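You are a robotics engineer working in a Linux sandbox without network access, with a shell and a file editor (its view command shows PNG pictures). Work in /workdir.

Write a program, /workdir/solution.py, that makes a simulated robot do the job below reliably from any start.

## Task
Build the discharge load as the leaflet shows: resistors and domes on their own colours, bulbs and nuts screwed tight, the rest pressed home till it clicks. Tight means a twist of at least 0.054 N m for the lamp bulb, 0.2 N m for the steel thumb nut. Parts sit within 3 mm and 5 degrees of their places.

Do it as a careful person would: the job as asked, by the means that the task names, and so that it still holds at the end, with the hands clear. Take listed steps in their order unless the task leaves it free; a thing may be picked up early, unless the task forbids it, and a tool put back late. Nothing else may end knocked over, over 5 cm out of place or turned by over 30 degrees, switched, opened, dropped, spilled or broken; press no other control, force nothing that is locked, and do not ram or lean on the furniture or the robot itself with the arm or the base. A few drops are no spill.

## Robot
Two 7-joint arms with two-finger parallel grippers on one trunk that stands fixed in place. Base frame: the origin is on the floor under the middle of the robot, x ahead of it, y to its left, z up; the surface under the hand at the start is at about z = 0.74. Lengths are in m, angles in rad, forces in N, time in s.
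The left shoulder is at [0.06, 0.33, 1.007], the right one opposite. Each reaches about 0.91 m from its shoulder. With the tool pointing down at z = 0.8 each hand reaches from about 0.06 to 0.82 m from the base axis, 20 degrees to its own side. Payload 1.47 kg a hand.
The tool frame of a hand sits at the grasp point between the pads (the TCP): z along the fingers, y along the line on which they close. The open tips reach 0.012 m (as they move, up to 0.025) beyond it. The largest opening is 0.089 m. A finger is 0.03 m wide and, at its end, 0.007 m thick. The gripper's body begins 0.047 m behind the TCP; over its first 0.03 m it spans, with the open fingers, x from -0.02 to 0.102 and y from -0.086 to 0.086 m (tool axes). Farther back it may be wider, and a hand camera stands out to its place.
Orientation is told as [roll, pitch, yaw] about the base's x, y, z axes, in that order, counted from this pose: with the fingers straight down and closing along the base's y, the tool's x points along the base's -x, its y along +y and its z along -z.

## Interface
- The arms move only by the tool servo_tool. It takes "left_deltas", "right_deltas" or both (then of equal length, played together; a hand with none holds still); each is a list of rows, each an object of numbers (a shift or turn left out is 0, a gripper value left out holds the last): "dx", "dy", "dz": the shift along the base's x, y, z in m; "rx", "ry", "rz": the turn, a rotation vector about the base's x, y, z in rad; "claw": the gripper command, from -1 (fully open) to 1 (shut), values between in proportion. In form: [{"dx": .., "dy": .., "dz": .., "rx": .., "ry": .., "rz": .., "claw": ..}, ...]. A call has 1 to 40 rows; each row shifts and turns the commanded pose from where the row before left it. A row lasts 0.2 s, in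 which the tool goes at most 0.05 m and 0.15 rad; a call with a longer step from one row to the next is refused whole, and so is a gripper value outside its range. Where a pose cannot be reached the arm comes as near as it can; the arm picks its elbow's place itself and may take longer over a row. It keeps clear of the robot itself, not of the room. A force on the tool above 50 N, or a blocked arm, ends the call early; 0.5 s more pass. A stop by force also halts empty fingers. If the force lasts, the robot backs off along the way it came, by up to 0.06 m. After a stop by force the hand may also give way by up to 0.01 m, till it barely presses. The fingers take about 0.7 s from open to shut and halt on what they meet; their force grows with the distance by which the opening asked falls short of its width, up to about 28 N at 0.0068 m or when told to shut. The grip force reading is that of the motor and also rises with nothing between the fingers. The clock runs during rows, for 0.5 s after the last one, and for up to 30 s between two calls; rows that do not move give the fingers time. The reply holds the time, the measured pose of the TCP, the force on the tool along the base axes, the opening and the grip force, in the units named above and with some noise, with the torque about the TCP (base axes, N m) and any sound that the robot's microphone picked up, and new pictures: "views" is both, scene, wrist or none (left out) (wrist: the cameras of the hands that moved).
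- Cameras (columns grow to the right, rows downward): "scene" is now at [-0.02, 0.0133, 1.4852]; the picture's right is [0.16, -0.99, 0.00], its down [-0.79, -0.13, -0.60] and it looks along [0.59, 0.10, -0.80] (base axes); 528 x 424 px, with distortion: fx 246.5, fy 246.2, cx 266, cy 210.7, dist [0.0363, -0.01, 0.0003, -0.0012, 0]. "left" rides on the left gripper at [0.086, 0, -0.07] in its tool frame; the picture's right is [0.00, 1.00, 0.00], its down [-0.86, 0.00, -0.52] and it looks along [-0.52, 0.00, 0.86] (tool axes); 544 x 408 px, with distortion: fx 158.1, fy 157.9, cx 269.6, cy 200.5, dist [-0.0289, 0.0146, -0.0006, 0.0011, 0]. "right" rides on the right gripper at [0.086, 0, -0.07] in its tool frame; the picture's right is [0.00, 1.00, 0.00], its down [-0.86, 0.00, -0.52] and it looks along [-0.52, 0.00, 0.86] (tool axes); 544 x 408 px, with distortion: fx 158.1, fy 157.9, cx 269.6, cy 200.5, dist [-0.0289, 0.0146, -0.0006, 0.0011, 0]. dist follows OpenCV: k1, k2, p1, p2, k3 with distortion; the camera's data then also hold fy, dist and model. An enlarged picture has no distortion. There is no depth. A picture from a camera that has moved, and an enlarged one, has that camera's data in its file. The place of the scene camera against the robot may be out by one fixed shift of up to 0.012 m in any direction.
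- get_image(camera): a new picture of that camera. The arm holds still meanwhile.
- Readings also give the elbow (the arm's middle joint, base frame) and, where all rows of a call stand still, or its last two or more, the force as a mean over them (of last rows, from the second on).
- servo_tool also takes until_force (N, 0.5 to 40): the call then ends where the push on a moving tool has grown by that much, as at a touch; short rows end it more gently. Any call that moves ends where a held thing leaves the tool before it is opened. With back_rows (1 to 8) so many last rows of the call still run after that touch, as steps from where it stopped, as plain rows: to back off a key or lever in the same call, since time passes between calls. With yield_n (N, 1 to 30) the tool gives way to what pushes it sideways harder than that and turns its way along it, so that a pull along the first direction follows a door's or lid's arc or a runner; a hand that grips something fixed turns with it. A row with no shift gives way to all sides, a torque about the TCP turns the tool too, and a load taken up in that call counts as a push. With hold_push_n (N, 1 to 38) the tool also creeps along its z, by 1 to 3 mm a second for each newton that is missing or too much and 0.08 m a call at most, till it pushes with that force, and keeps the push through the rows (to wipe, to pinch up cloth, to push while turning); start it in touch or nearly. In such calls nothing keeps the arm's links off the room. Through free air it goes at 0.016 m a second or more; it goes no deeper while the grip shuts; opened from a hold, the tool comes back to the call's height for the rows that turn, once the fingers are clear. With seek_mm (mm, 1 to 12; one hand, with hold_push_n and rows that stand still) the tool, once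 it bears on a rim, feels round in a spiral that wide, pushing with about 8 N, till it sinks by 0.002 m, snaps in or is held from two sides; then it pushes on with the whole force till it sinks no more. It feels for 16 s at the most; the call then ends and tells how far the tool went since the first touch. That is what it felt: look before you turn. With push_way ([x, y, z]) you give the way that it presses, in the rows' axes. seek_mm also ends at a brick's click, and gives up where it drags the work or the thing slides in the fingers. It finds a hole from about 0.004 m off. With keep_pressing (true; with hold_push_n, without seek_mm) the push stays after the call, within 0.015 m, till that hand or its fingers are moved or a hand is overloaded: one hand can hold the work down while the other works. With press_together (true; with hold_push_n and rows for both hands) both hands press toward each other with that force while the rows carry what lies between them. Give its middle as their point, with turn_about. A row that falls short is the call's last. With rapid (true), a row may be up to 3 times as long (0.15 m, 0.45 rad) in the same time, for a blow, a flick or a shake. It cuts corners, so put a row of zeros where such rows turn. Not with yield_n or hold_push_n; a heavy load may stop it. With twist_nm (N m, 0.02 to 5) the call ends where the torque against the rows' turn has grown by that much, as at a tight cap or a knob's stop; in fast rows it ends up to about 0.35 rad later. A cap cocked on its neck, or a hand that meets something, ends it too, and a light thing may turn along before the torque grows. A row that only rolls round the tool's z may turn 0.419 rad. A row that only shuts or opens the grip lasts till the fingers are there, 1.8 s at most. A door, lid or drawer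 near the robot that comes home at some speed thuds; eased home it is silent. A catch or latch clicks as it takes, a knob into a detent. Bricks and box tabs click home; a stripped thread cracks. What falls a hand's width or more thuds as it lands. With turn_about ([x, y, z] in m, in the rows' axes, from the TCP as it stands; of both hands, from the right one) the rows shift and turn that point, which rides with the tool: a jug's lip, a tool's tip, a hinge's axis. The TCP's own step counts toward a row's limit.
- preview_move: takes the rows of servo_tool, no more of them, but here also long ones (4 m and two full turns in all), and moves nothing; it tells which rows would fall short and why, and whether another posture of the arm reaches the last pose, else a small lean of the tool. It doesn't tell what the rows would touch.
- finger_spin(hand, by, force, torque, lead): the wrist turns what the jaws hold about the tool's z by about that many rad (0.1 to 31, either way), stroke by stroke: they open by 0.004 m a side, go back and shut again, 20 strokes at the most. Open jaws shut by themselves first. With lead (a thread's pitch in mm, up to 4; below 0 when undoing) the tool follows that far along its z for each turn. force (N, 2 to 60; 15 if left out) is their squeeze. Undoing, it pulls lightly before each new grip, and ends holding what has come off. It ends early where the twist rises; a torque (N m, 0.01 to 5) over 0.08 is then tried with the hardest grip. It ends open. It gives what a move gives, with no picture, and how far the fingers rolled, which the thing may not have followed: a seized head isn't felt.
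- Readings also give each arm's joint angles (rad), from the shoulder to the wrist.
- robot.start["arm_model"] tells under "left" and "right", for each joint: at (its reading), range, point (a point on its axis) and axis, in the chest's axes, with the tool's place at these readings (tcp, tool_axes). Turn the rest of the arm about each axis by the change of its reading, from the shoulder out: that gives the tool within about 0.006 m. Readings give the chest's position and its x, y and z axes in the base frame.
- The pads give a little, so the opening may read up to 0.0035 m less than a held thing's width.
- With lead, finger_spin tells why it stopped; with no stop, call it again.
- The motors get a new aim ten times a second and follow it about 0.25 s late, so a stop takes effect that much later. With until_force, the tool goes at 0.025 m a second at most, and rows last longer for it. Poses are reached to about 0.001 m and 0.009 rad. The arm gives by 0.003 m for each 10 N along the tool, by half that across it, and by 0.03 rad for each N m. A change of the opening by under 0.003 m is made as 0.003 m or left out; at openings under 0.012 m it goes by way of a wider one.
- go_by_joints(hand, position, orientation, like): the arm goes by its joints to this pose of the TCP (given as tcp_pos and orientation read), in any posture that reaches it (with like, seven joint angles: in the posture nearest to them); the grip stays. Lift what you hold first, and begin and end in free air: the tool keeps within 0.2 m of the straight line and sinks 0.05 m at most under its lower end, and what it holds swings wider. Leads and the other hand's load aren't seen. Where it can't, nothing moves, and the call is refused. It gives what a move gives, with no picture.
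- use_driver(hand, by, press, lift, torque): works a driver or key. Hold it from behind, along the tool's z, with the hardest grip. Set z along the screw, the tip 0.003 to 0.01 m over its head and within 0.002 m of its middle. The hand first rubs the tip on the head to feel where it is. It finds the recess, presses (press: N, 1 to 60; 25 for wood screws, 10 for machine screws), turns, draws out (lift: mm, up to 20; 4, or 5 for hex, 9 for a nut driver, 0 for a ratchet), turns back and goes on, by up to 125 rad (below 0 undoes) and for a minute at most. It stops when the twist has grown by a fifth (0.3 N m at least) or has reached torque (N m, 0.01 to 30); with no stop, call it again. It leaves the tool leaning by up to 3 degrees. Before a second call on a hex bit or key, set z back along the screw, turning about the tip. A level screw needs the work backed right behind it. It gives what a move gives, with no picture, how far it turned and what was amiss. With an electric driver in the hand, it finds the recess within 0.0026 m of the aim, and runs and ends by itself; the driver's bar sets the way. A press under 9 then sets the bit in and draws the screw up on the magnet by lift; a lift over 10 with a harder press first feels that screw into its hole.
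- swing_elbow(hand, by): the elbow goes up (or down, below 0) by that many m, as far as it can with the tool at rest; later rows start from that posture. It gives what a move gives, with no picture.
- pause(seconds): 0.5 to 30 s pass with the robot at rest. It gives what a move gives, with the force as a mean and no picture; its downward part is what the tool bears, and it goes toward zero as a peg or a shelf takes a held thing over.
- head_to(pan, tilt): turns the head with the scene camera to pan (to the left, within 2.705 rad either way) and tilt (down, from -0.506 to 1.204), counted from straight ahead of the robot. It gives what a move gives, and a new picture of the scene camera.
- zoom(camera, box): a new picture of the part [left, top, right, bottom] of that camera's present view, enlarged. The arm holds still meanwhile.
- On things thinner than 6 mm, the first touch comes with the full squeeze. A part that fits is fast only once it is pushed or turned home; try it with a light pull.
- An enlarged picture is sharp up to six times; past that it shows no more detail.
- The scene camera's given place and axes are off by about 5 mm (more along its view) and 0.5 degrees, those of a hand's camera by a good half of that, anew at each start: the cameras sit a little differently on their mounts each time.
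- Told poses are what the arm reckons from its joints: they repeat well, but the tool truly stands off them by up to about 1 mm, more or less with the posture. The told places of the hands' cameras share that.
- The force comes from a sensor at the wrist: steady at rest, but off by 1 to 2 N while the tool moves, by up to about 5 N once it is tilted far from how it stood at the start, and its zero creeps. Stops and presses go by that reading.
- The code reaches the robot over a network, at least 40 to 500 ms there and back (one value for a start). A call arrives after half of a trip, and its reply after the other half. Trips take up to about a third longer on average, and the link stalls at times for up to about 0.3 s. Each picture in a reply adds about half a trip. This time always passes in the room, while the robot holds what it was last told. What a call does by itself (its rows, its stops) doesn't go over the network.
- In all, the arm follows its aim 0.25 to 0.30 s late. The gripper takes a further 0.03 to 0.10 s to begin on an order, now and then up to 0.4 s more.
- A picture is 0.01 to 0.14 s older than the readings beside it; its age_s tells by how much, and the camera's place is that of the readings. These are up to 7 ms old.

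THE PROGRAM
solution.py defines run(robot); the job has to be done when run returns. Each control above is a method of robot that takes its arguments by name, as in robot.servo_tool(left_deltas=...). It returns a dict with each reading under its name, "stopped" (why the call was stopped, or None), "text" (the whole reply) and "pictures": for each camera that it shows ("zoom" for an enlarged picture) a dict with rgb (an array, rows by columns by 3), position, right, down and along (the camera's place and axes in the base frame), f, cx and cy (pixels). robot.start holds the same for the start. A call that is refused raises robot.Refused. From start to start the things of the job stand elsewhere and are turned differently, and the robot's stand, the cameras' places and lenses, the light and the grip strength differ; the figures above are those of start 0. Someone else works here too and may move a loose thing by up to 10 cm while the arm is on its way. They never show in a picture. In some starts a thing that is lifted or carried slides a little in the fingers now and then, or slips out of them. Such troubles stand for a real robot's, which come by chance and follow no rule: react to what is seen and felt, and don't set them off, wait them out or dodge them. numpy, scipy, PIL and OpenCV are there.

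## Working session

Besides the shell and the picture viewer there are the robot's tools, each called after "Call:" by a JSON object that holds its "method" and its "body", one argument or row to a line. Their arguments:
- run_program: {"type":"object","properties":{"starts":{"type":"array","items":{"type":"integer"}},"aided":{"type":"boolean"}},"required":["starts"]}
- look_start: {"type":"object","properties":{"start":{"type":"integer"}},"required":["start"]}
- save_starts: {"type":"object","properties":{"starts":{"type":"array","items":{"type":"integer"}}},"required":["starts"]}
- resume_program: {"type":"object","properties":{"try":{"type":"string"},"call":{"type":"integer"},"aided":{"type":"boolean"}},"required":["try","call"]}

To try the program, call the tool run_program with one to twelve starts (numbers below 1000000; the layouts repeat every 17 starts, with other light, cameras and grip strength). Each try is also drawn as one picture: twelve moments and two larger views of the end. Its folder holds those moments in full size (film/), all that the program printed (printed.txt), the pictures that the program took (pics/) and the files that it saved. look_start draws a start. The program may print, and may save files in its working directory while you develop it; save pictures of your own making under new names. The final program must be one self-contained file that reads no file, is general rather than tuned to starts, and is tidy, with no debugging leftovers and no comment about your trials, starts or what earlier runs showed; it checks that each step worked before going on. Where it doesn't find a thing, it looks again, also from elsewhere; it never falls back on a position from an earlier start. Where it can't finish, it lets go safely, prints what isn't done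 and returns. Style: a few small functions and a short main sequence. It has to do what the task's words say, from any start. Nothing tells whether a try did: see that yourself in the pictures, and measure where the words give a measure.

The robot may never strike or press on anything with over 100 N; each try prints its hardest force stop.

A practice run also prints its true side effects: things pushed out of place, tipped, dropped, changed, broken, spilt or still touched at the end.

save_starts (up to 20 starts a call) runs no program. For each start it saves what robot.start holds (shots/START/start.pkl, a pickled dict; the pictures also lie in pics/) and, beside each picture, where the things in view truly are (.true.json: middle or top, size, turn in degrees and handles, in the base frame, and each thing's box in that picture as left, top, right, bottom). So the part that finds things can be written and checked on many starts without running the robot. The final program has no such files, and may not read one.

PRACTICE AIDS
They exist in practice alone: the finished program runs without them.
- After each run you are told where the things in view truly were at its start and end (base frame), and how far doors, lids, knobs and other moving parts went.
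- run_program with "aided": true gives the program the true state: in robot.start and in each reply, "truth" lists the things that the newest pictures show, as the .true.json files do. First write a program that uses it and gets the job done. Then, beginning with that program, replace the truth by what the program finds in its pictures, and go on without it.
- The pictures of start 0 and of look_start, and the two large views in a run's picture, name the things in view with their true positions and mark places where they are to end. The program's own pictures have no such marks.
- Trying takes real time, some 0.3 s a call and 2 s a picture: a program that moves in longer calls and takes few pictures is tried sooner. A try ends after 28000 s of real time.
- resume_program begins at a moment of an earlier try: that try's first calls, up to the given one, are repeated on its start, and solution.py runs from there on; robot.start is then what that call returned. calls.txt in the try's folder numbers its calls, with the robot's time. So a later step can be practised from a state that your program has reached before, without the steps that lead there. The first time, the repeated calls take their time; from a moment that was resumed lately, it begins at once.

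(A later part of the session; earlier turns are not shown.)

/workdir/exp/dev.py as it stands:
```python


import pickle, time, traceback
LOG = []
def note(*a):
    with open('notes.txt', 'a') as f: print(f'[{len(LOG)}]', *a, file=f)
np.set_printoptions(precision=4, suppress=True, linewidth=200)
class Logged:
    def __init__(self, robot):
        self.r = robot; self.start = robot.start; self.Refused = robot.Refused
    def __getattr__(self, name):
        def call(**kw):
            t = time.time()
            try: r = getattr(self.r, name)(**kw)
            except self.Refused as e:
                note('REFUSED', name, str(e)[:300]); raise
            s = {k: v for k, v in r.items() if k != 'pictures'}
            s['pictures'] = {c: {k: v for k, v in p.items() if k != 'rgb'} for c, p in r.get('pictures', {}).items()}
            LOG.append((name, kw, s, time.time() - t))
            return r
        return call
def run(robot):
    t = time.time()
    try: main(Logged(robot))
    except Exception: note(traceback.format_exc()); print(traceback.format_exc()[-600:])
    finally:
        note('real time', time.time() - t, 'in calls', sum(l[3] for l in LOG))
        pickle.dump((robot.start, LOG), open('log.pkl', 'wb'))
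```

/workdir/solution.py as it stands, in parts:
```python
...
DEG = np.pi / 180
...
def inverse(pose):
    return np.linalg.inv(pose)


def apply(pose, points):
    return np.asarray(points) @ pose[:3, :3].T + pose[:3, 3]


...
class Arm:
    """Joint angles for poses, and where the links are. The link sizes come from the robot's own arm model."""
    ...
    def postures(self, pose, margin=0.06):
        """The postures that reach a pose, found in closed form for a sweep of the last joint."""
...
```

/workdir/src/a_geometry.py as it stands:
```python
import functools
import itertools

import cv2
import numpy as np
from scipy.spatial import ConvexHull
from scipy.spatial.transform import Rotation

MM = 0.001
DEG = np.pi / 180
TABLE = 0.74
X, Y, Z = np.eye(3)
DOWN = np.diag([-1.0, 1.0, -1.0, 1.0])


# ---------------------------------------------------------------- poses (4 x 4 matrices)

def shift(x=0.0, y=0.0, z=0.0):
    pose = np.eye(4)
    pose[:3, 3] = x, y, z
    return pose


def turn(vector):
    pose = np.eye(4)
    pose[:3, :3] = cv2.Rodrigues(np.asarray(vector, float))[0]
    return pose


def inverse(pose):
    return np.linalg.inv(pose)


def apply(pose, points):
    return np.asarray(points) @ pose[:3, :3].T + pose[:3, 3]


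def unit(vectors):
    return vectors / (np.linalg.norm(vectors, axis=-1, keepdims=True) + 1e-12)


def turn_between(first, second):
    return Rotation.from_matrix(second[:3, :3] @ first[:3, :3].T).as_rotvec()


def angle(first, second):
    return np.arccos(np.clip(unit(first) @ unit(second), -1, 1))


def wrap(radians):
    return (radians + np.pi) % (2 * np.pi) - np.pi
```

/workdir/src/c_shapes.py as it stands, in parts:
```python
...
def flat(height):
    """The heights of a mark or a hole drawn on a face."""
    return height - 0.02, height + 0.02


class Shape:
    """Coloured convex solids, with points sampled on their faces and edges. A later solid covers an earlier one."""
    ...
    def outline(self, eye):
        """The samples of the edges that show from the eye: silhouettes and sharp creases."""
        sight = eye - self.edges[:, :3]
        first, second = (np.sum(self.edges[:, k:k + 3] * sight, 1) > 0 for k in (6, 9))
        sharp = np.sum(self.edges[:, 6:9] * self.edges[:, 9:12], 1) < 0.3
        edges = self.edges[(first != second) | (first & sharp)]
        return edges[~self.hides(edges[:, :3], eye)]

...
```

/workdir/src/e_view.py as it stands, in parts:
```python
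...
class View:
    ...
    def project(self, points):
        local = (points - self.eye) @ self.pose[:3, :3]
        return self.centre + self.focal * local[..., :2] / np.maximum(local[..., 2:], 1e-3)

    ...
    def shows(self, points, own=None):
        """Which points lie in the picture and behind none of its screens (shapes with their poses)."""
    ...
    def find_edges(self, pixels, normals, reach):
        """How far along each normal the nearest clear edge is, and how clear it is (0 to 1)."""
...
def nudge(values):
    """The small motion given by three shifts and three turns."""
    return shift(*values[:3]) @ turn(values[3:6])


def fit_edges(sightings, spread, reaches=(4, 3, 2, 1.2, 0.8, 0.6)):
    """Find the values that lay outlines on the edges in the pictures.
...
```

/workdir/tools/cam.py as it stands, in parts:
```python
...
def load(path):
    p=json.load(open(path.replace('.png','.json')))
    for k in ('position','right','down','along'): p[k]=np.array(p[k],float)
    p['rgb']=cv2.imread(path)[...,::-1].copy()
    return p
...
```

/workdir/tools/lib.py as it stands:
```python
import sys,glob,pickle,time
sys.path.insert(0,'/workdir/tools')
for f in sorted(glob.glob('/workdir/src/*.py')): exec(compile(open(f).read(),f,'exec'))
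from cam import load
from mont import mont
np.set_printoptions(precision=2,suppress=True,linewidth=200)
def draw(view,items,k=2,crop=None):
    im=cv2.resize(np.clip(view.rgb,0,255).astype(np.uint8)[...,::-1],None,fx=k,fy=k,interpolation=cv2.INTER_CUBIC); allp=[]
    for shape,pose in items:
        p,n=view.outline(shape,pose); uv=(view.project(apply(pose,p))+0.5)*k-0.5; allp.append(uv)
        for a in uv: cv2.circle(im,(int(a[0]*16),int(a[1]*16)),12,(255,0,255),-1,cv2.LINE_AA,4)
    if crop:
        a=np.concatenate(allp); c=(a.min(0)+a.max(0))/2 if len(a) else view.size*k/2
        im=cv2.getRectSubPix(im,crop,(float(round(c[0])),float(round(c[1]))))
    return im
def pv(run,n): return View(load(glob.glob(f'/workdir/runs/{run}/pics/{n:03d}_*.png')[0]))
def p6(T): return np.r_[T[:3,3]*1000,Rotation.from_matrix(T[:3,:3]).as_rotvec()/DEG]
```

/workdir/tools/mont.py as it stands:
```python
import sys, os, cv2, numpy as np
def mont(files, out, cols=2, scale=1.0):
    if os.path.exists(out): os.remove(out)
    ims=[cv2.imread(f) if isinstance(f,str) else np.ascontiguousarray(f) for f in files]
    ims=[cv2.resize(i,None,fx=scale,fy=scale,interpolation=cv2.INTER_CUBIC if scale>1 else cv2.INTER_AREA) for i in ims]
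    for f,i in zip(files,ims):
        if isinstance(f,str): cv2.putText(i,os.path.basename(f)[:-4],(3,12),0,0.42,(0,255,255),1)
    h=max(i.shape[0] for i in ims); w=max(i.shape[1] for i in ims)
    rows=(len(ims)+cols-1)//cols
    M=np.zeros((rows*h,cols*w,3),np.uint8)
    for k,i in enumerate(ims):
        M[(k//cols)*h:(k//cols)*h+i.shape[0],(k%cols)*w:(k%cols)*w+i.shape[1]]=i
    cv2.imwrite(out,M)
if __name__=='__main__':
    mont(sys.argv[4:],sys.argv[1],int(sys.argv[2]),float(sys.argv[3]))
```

View /workdir/tmp/a.png

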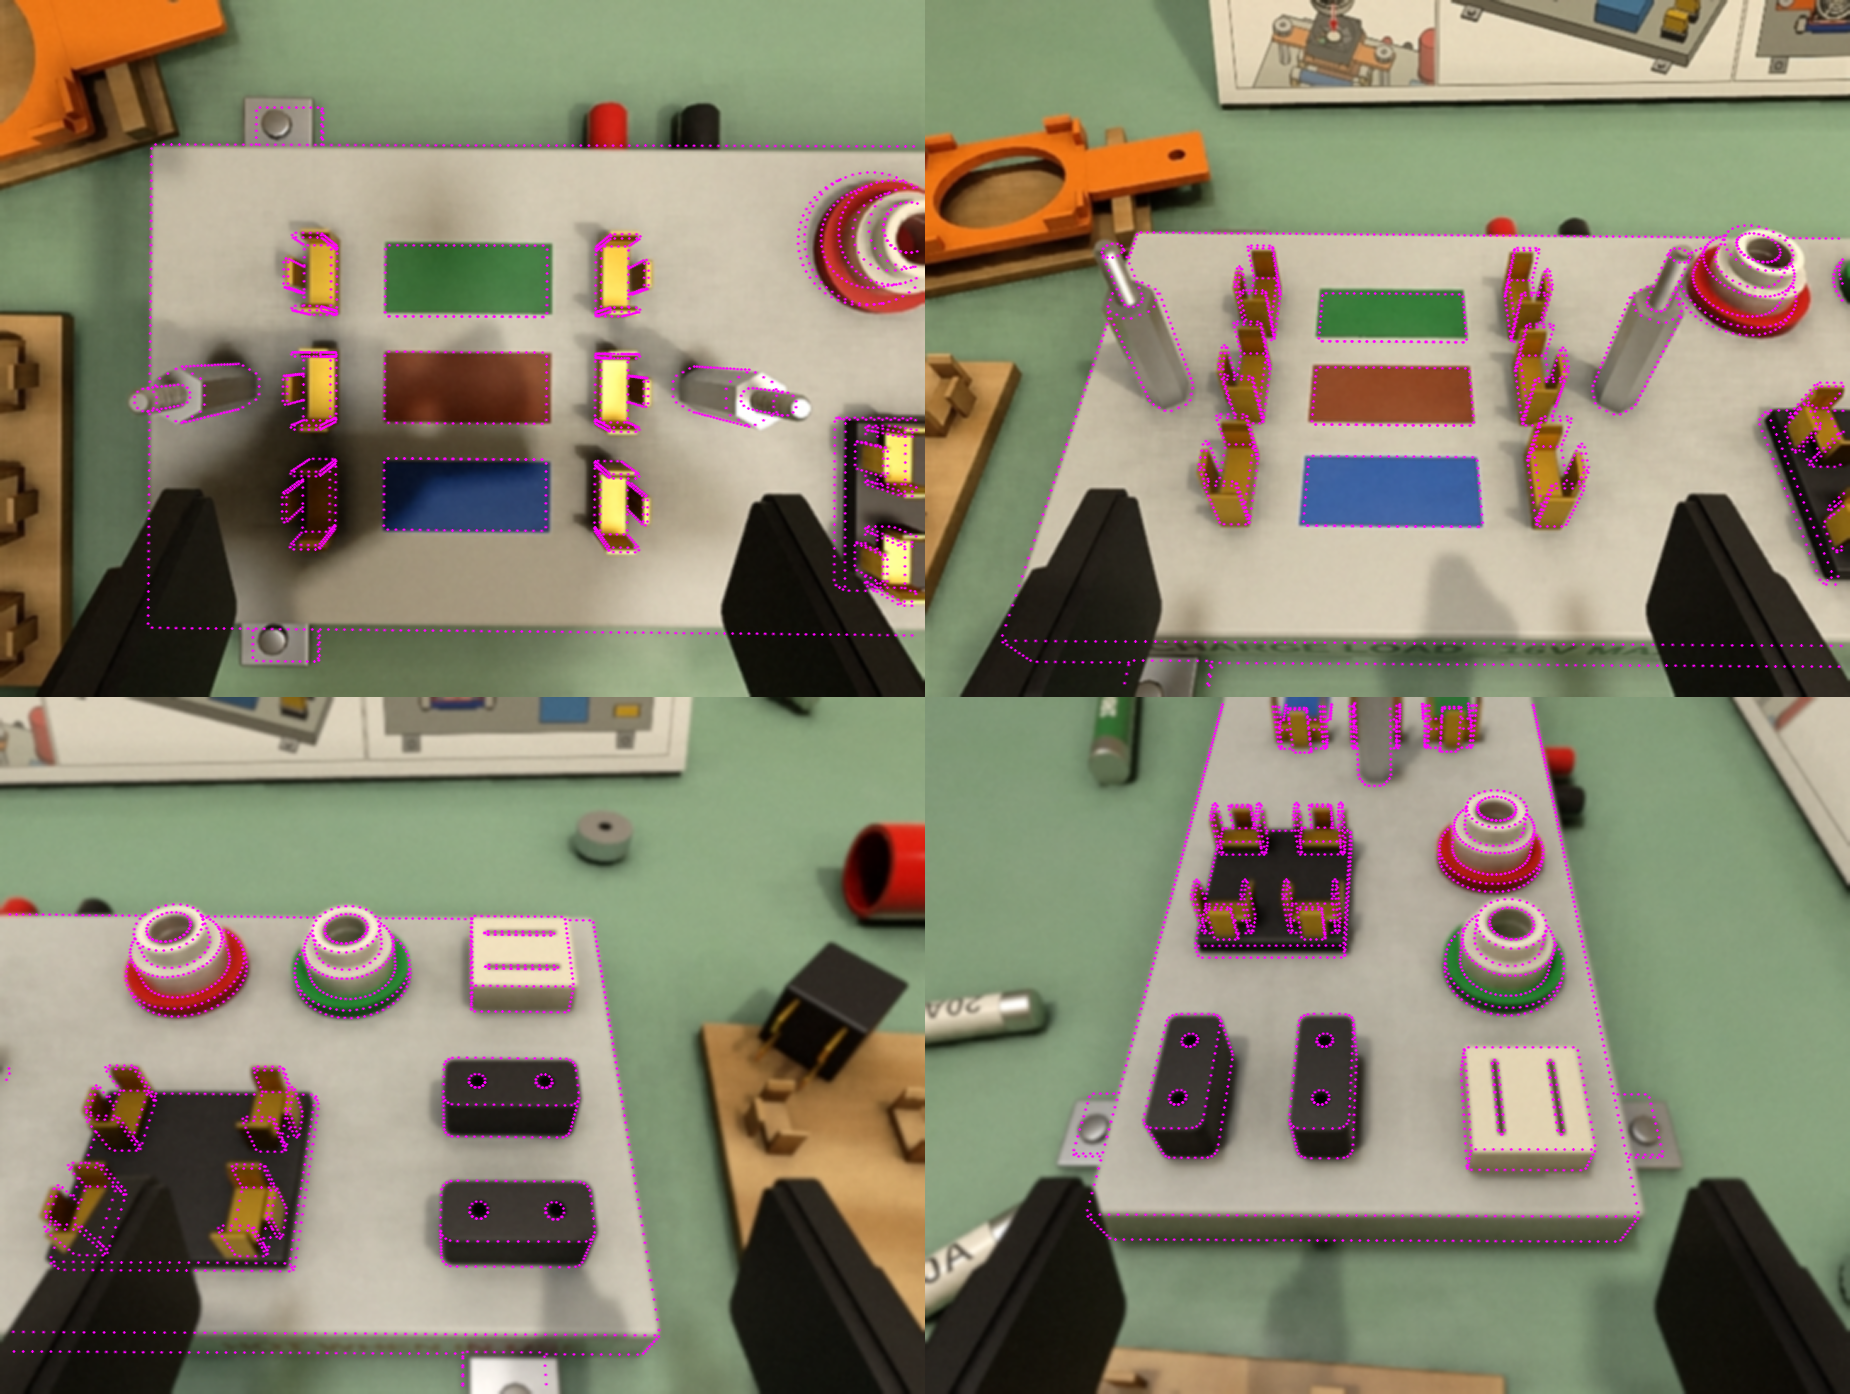

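```bash
cd /workdir; cat > src/d_hand.py <<'E'


# ---------------------------------------------------------------- the hand's shape, in mm along the tool's axes

WIDEST = 0.089


def tip_reach(width):
    """How far the finger tips are beyond the TCP; the fingers swing on links 55 mm long."""
    return np.sqrt(0.055 ** 2 - (width / 2 - 0.009) ** 2) - 0.030


def slab(*sections):
    """A solid through rectangles, each given as (x from, x to, y from, y to, z)."""
    return "black", np.array([(x, y, z) for *xs, y0, y1, z in sections for x in xs for y in (y0, y1)], float)


def finger_solids(width, side):
    y, z = side * width / MM / 2, tip_reach(width) / MM
    return [slab((-15, 15, y, y + side * 7, z), (-15, 15, y, y + side * 7, z - 38)),
            slab((-8, 8, y + side * 7, y + side * 8, z - 17), (-8, 8, y + side * 5, y + side * 33, z - 61)),
            slab((-15, 15, y + side * 5, y + side * 18, z - 42), (-15, 15, side * 12, side * 28, -70)),
            slab((-8, 8, y + side * 20, y + side * 33, z - 58), (-8, 8, side * 30, y + side * 42, z - 80),
                 (-8, 8, side * 30, side * 52, -95))]


def hand_solids(width):
    return [*finger_solids(width, -1), *finger_solids(width, 1),
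            slab((-20, 20, -46, 46, -47), (-32, 32, -52, 52, -95), (-38, 38, -44, 44, -150)),
            slab((-60, -30, -17, 17, -88), (-60, -30, -17, 17, -126)),
            slab((30, 42, -6, 6, -130), (84, 96, -6, 6, -86)),
            slab((96, 100, -14, 14, -60), (72, 112, -14, 14, -76), (72, 112, -14, 14, -88), (86, 90, -14, 14, -102)),
            rod("white", 40, (-185, -150), sides=12)]


@functools.cache
def hand_shape(millimetres):
    return Shape(hand_solids(millimetres * MM), step=4)
E
sed -i '1s/^/import functools\nimport itertools\n\n/' src/a_geometry.py
cat > tmp/m.py <<'E'
import sys; sys.path.insert(0,'tools')
from lib import *
s,L=pickle.load(open('runs/005_start0/log.pkl','rb'))
print([ (r['right_width']) for n,k,r,t in L if n=='servo_tool'])
ims=[]
for n,yaw,w in ((92,np.pi,89),(94,np.pi,31),(99,np.pi/2,89),(101,np.pi/2,31),(106,0.01,89),(108,0.01,31)):
    v=pv('005_start0',n); T=shift(0.5,-0.1,1.2)@turn(Z*yaw)@DOWN; H=hand_shape(w)
    x,sh=fit_edges(lambda x:[(v,H,shift(*x)@T)],[.004]*3,(10,8,5,4,3,2)); print(x*1000)
    v.rgb=255*(v.rgb/255)**0.6
    ims.append(draw(v,[(H,shift(*x)@T)],2.4 if w==89 else 1.3,(520,560)))
mont(ims,'tmp/a.png',3)
E
python tmp/m.py
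```

```text
[0.0316, 0.0888, 0.0308, 0.0888, 0.0308, 0.0888]
[4.2  2.33 3.71]
[2.75 2.13 4.18]
[-0.43 -1.05 -1.41]
[-1.15 -2.09 -1.57]
[2.66 1.87 4.  ]
[1.69 1.07 4.38]
```

View /workdir/tmp/a.png

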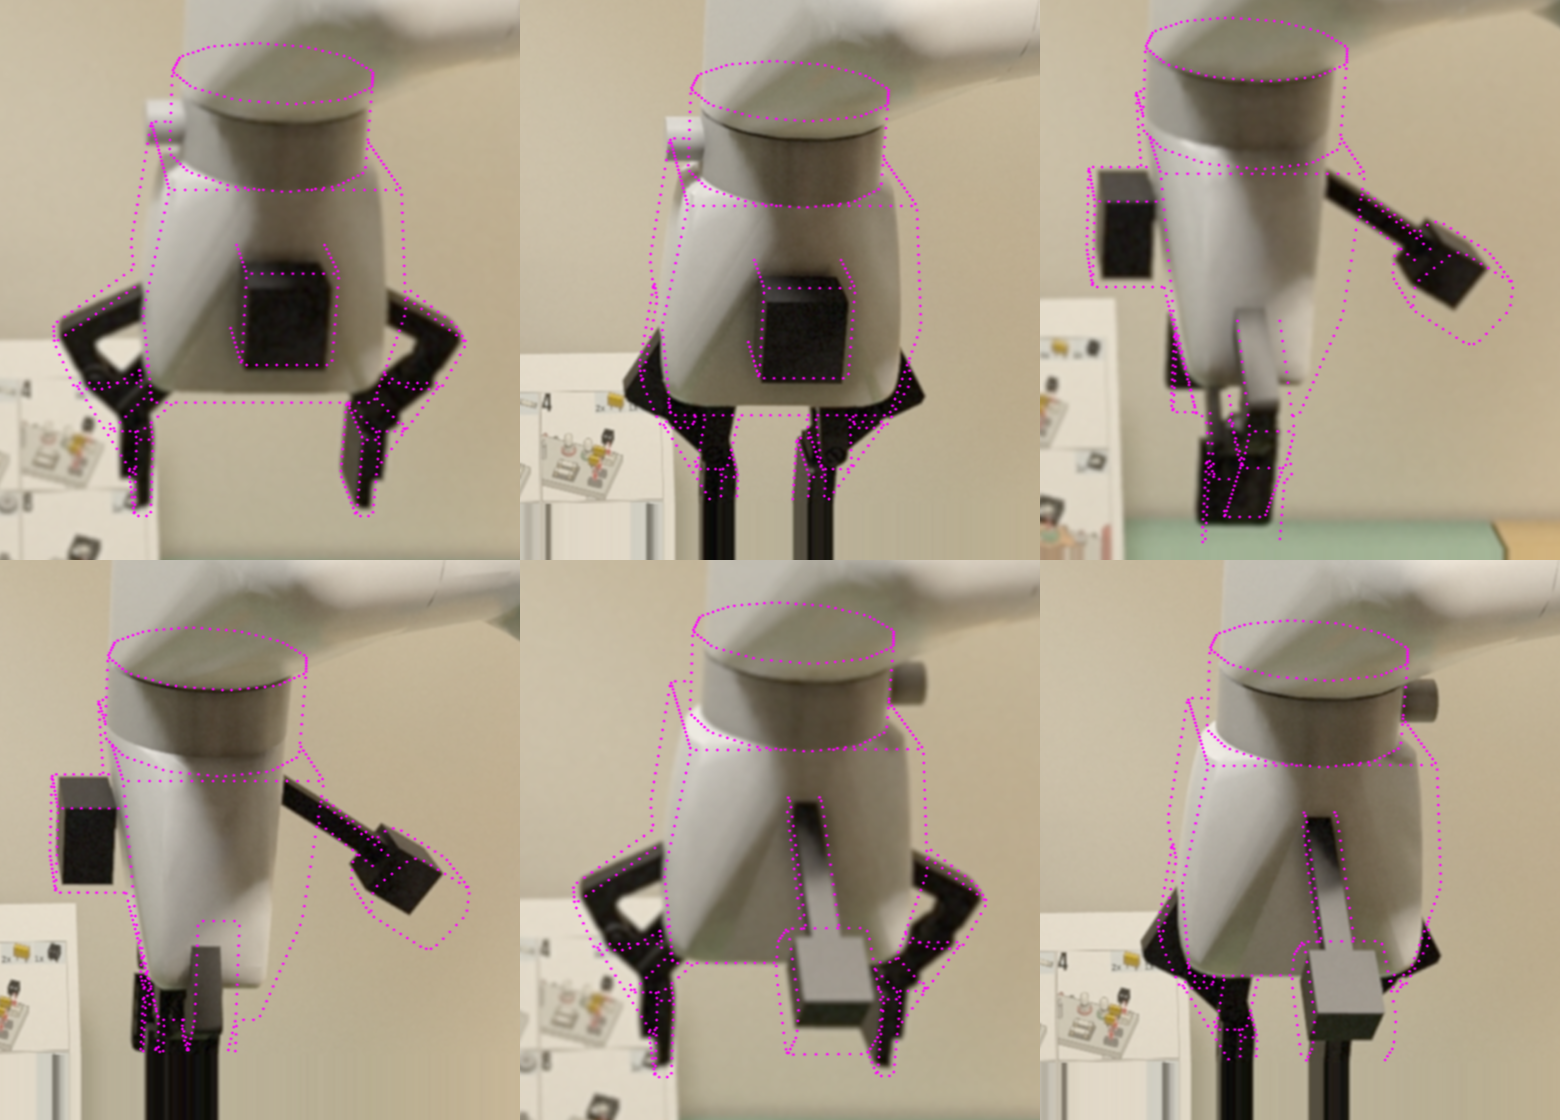

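```bash
cd /workdir; cat > exp/e2.py <<'E'

def main(robot):
    s = robot.start
    arms = {h: Arm(s['arm_model'][h], np.array(s['chest position'])) for h in ('left','right')}
    CAM = shift(0.086,0,-0.07)@turn([-0.4265,-0.4263,1.528])
    cur={}
    def go(h, pose):
        Q = arms[h].postures(pose)
        if not len(Q): note('no posture', pose); return
        q = Q[np.argmin((Q[:,[0,2,4]]**2*[0.3,1,0.3]).sum(1))]
        try: r = robot.go_by_joints(hand=h, position=list(pose[:3,3]), orientation=list(Rotation.from_matrix((pose@DOWN)[:3,:3]).as_euler('xyz')), like=list(q))
        except robot.Refused: return
        if r['stopped']: raise RuntimeError(r['stopped'])
        cur[h]=pose
        return robot.pause(seconds=0.5)
    def zoom(c, t, k):
        l=apply(inverse(cur[c]@CAM),t); u,v=l[:2]/l[2]*158+(270,200); w,hh=544/k/2,408/k/2
        u=np.clip(u,w,544-w); v=np.clip(v,hh,408-hh)
        return robot.zoom(camera=c, box=[u-w, v-hh, u+w, v+hh])
    def look(h,t,yaw,k,back=0.03,z=0.13):
        T=shift(*t)@shift(0,0,z)@turn(Z*yaw*DEG)@DOWN@shift(-back,0,0)
        if go(h,T): zoom(h,np.array(t),k)
    OUT = turn(Z*np.pi)@DOWN
    go('left', shift(0.3,0.33,1.25)@OUT); go('right', shift(0.3,-0.4,1.25)@OUT)
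    robot.head_to(pan=0,tilt=0.9)
    for b in ([172,160,290,255],[172,170,260,240],[200,170,288,240],[275,170,363,240],[120,165,208,235],[165,80,310,196]): robot.zoom(camera='scene',box=b)
    for t in ((0.6,0.23,0.77),(0.6,0.11,0.77)):
        for yaw in (50,110,180,250): look('left',t,yaw,3)
    for yaw in (60,170,250): look('left',(0.58,0.03,0.77),yaw,3)
    zoom('left',np.array((0.58,0.03,0.77)),6); zoom('left',np.array((0.58,0.03,0.77)),1)
    for yaw in (100,180,260): look('left',(0.56,0.40,0.75),yaw,3,z=0.15)
    go('left', shift(0.45,0.64,0.90)@OUT)
    r=robot.servo_tool(left_deltas=[dict(dy=0.004)]*25,until_force=4); note('wall',r['text'][:250])
    robot.servo_tool(left_deltas=[dict(dy=-0.02)]*4)
    go('left', shift(0.3,0.33,1.25)@OUT)
    for t in ((0.6,0.01,0.77),(0.57,0.09,0.77)):
        for yaw in (100,160,230,300): look('right',t,yaw,3)
    for yaw in (100,180,260): look('right',(0.56,-0.19,0.75),yaw,2.5,z=0.15)
    go('right', shift(0.42,-0.06,1.0)@OUT); robot.servo_tool(right_deltas=[dict(claw=0.3)])
    go('left', shift(0.42,0.30,1.1)@turn(Z*np.pi/2)@DOWN)
    go('left', shift(0.42,0.12,0.95)@turn(-X*np.pi/2)@turn(Z*np.pi/2)@DOWN)
    for yaw in (180,270):
        go('right', shift(0.42,-0.06,1.0)@turn(Z*yaw*DEG)@DOWN); zoom('left',np.array((0.42,-0.06,1.02)),6); zoom('right',np.array((0.42,-0.06,0.99)),5)
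    for c in (0.9,1,0.6,0.4,0,-0.5,-0.8):
        r=robot.servo_tool(right_deltas=[dict(claw=c)]); note(c,r['right_width'],r['right_grip_force'],r['time_s'])
E
cat src/*.py exp/dev.py exp/e2.py > solution.py
```

```text
(no output)
```

Call:
{"method": "run_program", "body": {
  "starts": [17]
}}

```text
start 17: the program ran to its end; ended at 198 s after 116 calls; force stops 0; side effects: none; picture: runs/006_start17/film.png
truly, at the start (base frame, m): fan bridge middle [0.705, 0.384, 0.761], turned -73.0 degrees; green power resistor middle [0.469, 0.224, 0.749], turned 99.0 degrees; brown power resistor middle [0.422, 0.37, 0.749], turned 23.0 degrees; blue power resistor middle [0.431, 0.445, 0.749], turned 170.0 degrees; cooling fan middle [0.539, 0.605, 0.752], turned -41.0 degrees; fan guard middle [0.678, 0.549, 0.748], turned 71.0 degrees; cartridge fuse middle [0.46, 0.029, 0.747], turned -170.0 degrees; lamp bulb middle [0.406, -0.041, 0.751], turned -87.0 degrees; red lamp dome middle [0.709, -0.192, 0.758], turned -90.0 degrees; link plug middle [0.329, -0.008, 0.746], turned -34.0 degrees; steel thumb nut middle [0.746, -0.063, 0.746], turned -144.0 degrees; cartridge fuse middle [0.488, -0.06, 0.747], turned 38.0 degrees; lamp bulb middle [0.891, -0.185, 0.751], turned -157.0 degrees; green lamp dome middle [0.452, -0.313, 0.758], turned -88.0 degrees; link plug middle [0.424, -0.138, 0.746], turned 75.0 degrees; steel thumb nut middle [0.623, -0.36, 0.746], turned -1.0 degrees
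truly, at the end (base frame, m): fan bridge middle [0.705, 0.384, 0.761], turned -73.0 degrees; green power resistor middle [0.469, 0.224, 0.749], turned 99.0 degrees; brown power resistor middle [0.422, 0.37, 0.749], turned 23.0 degrees; blue power resistor middle [0.431, 0.445, 0.749], turned 170.0 degrees; cooling fan middle [0.539, 0.605, 0.752], turned -41.0 degrees; fan guard middle [0.678, 0.549, 0.748], turned 71.0 degrees; cartridge fuse middle [0.46, 0.029, 0.747], turned -170.0 degrees; lamp bulb middle [0.406, -0.041, 0.751], turned -87.0 degrees; red lamp dome middle [0.709, -0.192, 0.758], turned -90.0 degrees; link plug middle [0.329, -0.008, 0.746], turned -34.0 degrees; steel thumb nut middle [0.746, -0.063, 0.746], turned -144.0 degrees; cartridge fuse middle [0.488, -0.06, 0.747], turned 38.0 degrees; lamp bulb middle [0.891, -0.185, 0.751], turned -157.0 degrees; green lamp dome middle [0.452, -0.313, 0.758], turned -88.0 degrees; link plug middle [0.424, -0.138, 0.746], turned 75.0 degrees; steel thumb nut middle [0.623, -0.36, 0.746], turned -1.0 degrees
solution.py:443: UserWarning: Gimbal lock detected. Setting third angle to zero since it is not possible to uniquely determine all angles.
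  try: main(Logged(robot))
```

```bash
cd /workdir; cat runs/006_start17/notes.txt | cut -c1-200; P=runs/006_start17/pics; ls $P | grep zoom.png | cut -c1-3 | tr '\n' ' '; F=($(ls $P/*zoom.png)); N=${#F[@]}; python tools/mont.py tmp/a.png 4 0.8 ${F[5]} ${F[19]} ${F[20]} ${F[21]} ${F[@]:$((N-7))} ${F[3]}
```

```text
[58] wall time_s: 100.0
left_tcp_pos: [0.4499, 0.6635, 0.8998]
left_orientation: [-0.002, 0.0, 3.141]
left_ft_force: [-0.2, -0.3, 0.1]
left_torque: [0.04, -0.03, -0.01]
left_width: 0.0888
left_grip_force: 0.0
left_joint angles: [-0.606, 0.215, -0.106, 1.977, 0
[110] 0.9 0.0039 0.1 189.5
[111] 1 0.0 22.4 190.7
[112] 0.6 0.018 0.0 192.1
[113] 0.4 0.0267 0.1 193.5
[114] 0 0.0447 0.2 194.9
[115] -0.5 0.0669 0.0 196.3
[116] -0.8 0.0801 0.0 197.7
[116] real time 106.92966270446777 in calls 106.8355975151062
008 009 010 011 012 013 017 021 024 028 032 036 039 043 047 051 055 056 057 061 065 068 081 084 088 091 096 099 103 106 110 113 117 128 129 133 134 
```

View /workdir/tmp/a.png

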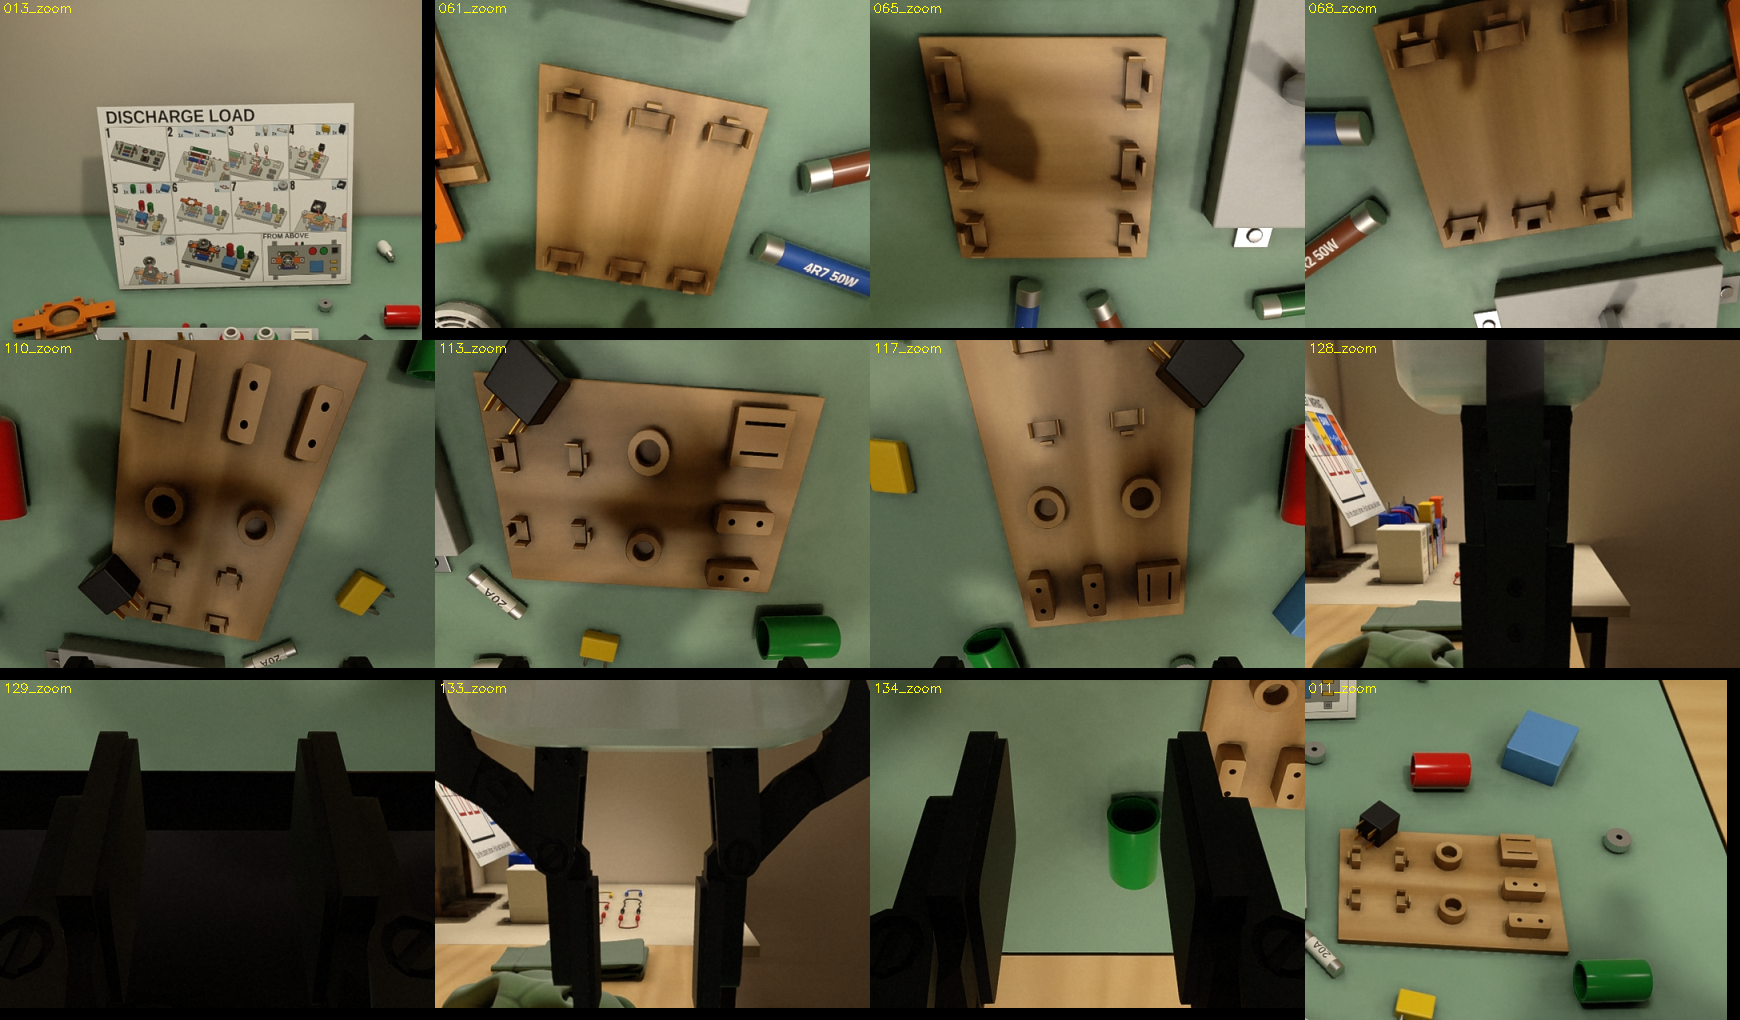

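```bash
cd /workdir; cat > tools/ba.py <<'E'
from lib import *
class PShape(Shape):
    @staticmethod
    def edge_samples(hull, step):
        rows=[]
        for face,(corners,others) in enumerate(zip(hull.simplices,hull.neighbors)):
            for k,other in enumerate(others):
                first,second=hull.equations[[face,other],:3]; ia,ib=np.delete(corners,k); a,b=hull.points[[ia,ib]]; L=np.linalg.norm(b-a)
                if other>face and first@second<0.9999 and L>0.3*MM:
                    c=int(np.ceil(L/step)); rows+=[[*(a+(b-a)*(i+.5)/c),*(b-a)/L,*first,*second,ia,ib,(i+.5)/c] for i in range(c)]
        return np.array(rows)
class P(dict):
    __getattr__=dict.__getitem__
def ba(build,params,sight,spread,reaches,step=2,pspread=3):
    """sight(values)->[(view,pose)]"""
    params=P(params); keys=list(params); spread=np.asarray(spread,float); x=np.zeros(len(spread)); p0=np.array([params[k] for k in keys],float); dp=np.zeros(len(keys))
    for reach in reaches:
        params=P(zip(keys,p0+dp*pspread)); sol=build(params); S=PShape(sol,step)
        V=np.concatenate([s[1] for s in sol])*MM; first=np.cumsum([0]+[len(s[1]) for s in sol])
        dV=[np.concatenate([s[1] for s in build(P({**params,k:params[k]+1e-3*pspread}))])*MM-V for k in keys]
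        varied=[sight((x+1e-3*e)*spread) for e in np.eye(len(x))]
        J=[];G=[];W=[];sh=[]
        for k,(v,T) in enumerate(sight(x*spread)):
            e=S.outline(apply(inverse(T),v.eye)); e=e[v.shows(apply(T,e[:,:3]))]; pts=e[:,:3]
            if len(e)<5: continue
            px=v.project(apply(T,pts)); nr=unit(v.project(apply(T,pts+e[:,3:6]*1e-4))-px)[:,::-1]*(1,-1)
            scale=v.focal*MM/np.linalg.norm(apply(T,pts.mean(0))-v.eye); w=max(reach*scale,2); gap,clear=v.find_edges(px,nr,w)
            o=first[e[:,-1].astype(int)]; ia=o+e[:,12].astype(int); ib=o+e[:,13].astype(int); t=e[:,14:15]
            mv=[v.project(apply(u[k][1],pts))-px for u in varied]+[v.project(apply(T,pts+d[ia]*(1-t)+d[ib]*t))-px for d in dV]
            J.append((np.array(mv)*nr).sum(2).T*1e3/w); G.append(gap/w); W.append(clear); sh.append(np.mean(clear*np.exp(-(gap/max(.6*scale,1.2))**2)))
        J,G,W=map(np.concatenate,(J,G,W)); c=np.zeros(J.shape[1])
        for tol in (.8,.5,.35,.35):
            tr=W/(1+((G-J@c)/tol)**2)**2; c=np.linalg.solve(J.T*tr@J+np.eye(len(c)),J.T@(tr*G)-np.r_[x,dp])
        x=x+c[:len(x)]; dp=dp+c[len(x):]
    params=P(zip(keys,p0+dp*pspread))
    print(' '.join(f'{k}={v:.2f}' for k,v in params.items())); print('shares',np.array(sh))
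    return params,x*spread
E
python - <<'E'
import re
s=open('/workdir/src/d_hand.py').read()
s=s.replace('''    return [slab((-15, 15, y, y + side * 7, z), (-15, 15, y, y + side * 7, z - 38)),
            slab((-8, 8, y + side * 7, y + side * 8, z - 17), (-8, 8, y + side * 5, y + side * 33, z - 61)),
            slab((-15, 15, y + side * 5, y + side * 18, z - 42), (-15, 15, side * 12, side * 28, -70)),
            slab((-8, 8, y + side * 20, y + side * 33, z - 58), (-8, 8, side * 30, y + side * 42, z - 80),
                 (-8, 8, side * 30, side * 52, -95))]''','''    return [slab((-15, 15, y, y + side * 7, z), (-15, 15, y, y + side * 7, z - 40)),
            slab((-15, 15, y + side * 5, y + side * 12, z - 12), (-15, 15, y + side * 5, y + side * 12, z - 40)),
            slab((-15, 15, y + side * 5, y + side * 17, z - 41), (-15, 15, side * 13, side * 27, -72)),
            slab((-8, 8, y + side * 8, y + side * 14, z - 38), (-8, 8, y + side * 14, y + side * 33, z - 57),
                 (-8, 8, side * 30, y + side * 44, z - 73), (-8, 8, side * 30, side * 50, -95))]''')
s=s.replace('slab((96, 100, -14, 14, -60), (72, 112, -14, 14, -76), (72, 112, -14, 14, -88), (86, 90, -14, 14, -102))','slab((95, 99, -14, 14, -63), (74, 112, -14, 14, -77), (74, 112, -14, 14, -88), (86, 90, -14, 14, -102))')
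open('/workdir/src/d_hand.py','w').write(s)
E
cat > tmp/m.py <<'E'
import sys; sys.path.insert(0,'tools')
from ba import *
def clp(at,span,gap,width,h,th,sw,sy,sh):
    so=[]
    for s in PAIR:
        y=at[1]+s*span/2
        so+=[box('brass',(th,width),h[::2],(at[0]+t*(gap+th)/2,y)) for t in PAIR]+[box('brass',(gap,width),h[:2],(at[0],y)),box('brass',(sw,th),(h[0],sh),(at[0],at[1]+s*(sy+th/2)))]
    return so
def board(p):
    H=20
    return [box('grey',(p.D,p.W),(p.z0,H)),
    *[box('steel',(p.tx-75,p.tw),(p.z0,p.z0+2),(s*(75+p.tx)/2,t*p.ty)) for s in PAIR for t in PAIR],
    *[box('green',(p.pw,p.pl),flat(H),(p.rx+k*p.rp,p.ry)) for k in (-1,0,1)],
    *[s for k in (-1,0,1) for s in clp((p.rx+k*p.rp,p.ry),p.rs,p.rg,p.rw,(H,p.rh1,p.rh2),p.th,p.rsw,p.rsy,p.rsh)],
    *[rod('steel',p.hr,(H,p.hh),(p.rx,p.ry+s*p.hs),6) for s in PAIR],*[rod('steel',p.sr,(p.hh,p.sh),(p.rx,p.ry+s*p.hs),12) for s in PAIR],
    *[s for y in (p.l1,p.l2) for s in (rod('red',p.r1,(H,p.h1),(p.lx,y)),rod('white',p.r2,(p.h1,p.h2),(p.lx,y)),rod('white',p.r3,(p.h2,p.h3),(p.lx,y)),rod(None,p.r4,flat(p.h3),(p.lx,y)))],
    box('white',(p.ka,p.kb),(H,p.kh),(p.kx,p.ky)),*[box(None,(p.kt,p.kl),flat(p.kh),(p.kx+s*p.ks,p.ky)) for s in PAIR],
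    *[box('black',(p.pa,p.pb),(H,p.ph),(x,p.py),3) for x in (p.p1,p.p2)],*[rod(None,p.pr,flat(p.ph),(x,p.py+s*p.ps),12) for x in (p.p1,p.p2) for s in PAIR],
    box('black',(p.fa,p.fb),(H,p.fh),(p.fx,p.fy)),
    *[s for k in PAIR for s in clp((p.fx+k*p.fp,p.fy),p.fs,p.fg,p.fw,(p.fh,p.fh1,p.fh2),p.th,p.fsw,p.fsy,p.fsh)]]
p=dict(D=150,W=366,z0=0,tx=97,tw=24,ty=147,pw=22,pl=50,rx=0,rp=33,ry=85,rs=88,rg=19,rw=8,rh1=29,rh2=43,th=1.2,rsw=8,rsy=50.5,rsh=40,hr=7,hh=64,hs=70,sr=2.6,sh=82,l1=-38,l2=-96,lx=45,r1=20,r2=15,r3=11,r4=7,h1=24,h2=34,h3=42,
 ka=33,kb=33,kh=33,kx=45,ky=-153,kt=1.6,kl=24,ks=8,pa=16,pb=38,ph=38,p1=-11,p2=-50,py=-147,pr=2.4,ps=9.5,fa=51,fb=61,fh=26,fx=-34,fy=-59,fp=14,fs=41,fg=15,fw=8,fh1=32,fh2=43,fsw=8,fsy=26,fsh=40)
R='006_start17'
views=[(0,pv(R,n)) for n in (17,21,24,28,32,36,39,43,47,51,55)]+[(1,pv(R,n)) for n in (81,84,88,91,96,99,103,106)]+[(2,pv('005_start0',n)) for n in (10,13)]+[(3,pv('005_start0',n)) for n in (19,22,24,32)]
B=shift(0.601,0.134,0.74)
def sight(x):
    out=[]
    for k,(c,v) in enumerate(views):
        C=v.told@nudge(x[6+6*c:12+6*c])@nudge(x[30+6*k:36+6*k])
        out.append((v,v.pose@inverse(C)@B@nudge(x[:6])))
    return out
p,x=ba(board,p,sight,[.003,.003,.003,1e-5,1e-5,.01]+([.003]*3+[.005]*3)*4+([.0001]*3+[.0003]*3)*len(views),(5,4,3,3,2,2,1.5,1,1,.7,.7,.6,.6),2.5)
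print(x[:30].reshape(-1,6)*1000, x[30:].reshape(-1,6).std(0)*1000)
pickle.dump((dict(p),x),open('tmp/board.pkl','wb'))
S=Shape(board(p),2); ss=sight(x)
mont([draw(ss[k][0],[(S,ss[k][1])],1.5) for k in (1,13)],'tmp/a.png',2)
E
time python tmp/m.py
```

```text
D=148.88 W=369.13 z0=-0.82 tx=96.36 tw=22.72 ty=150.17 pw=21.93 pl=51.98 rx=-0.02 rp=34.07 ry=85.24 rs=88.25 rg=23.34 rw=7.83 rh1=27.70 rh2=38.79 th=-0.00 rsw=7.74 rsy=52.64 rsh=36.68 hr=7.05 hh=65.14 hs=72.16 sr=3.03 sh=83.81 l1=-41.96 l2=-98.06 lx=44.11 r1=20.08 r2=14.93 r3=10.84 r4=7.29 h1=25.91 h2=34.43 h3=41.18 ka=31.82 kb=33.73 kh=32.86 kx=44.13 ky=-156.15 kt=1.96 kl=23.75 ks=8.02 pa=15.76 pb=37.73 ph=37.23 p1=-12.00 p2=-50.06 py=-150.17 pr=2.25 ps=9.52 fa=50.62 fb=59.46 fh=27.12 fx=-34.05 fy=-62.05 fp=15.00 fs=39.08 fg=19.50 fw=7.85 fh1=31.03 fh2=39.99 fsw=7.86 fsy=28.01 fsh=34.48
shares [0.77 0.79 0.72 0.74 0.73 0.72 0.75 0.64 0.71 0.7  0.73 0.69 0.71 0.73 0.78 0.68 0.67 0.67 0.67 0.7  0.62 0.58 0.55 0.56 0.61]
[[  1.49   3.04   2.05   0.    -0.     1.65]
 [  2.32  -1.1   -0.94  -1.37   2.96  -3.92]
 [  0.15  -0.84  -3.22  -5.64  -2.27  -3.02]
 [ -3.74  -2.36  -7.17   1.47   1.11 -10.71]
 [  0.26   0.81   4.51   0.84  -2.78  -3.47]] [0.18 0.14 0.06 0.28 0.36 0.09]
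real	0m28.081s
user	0m50.582s
sys	0m1.311s
```

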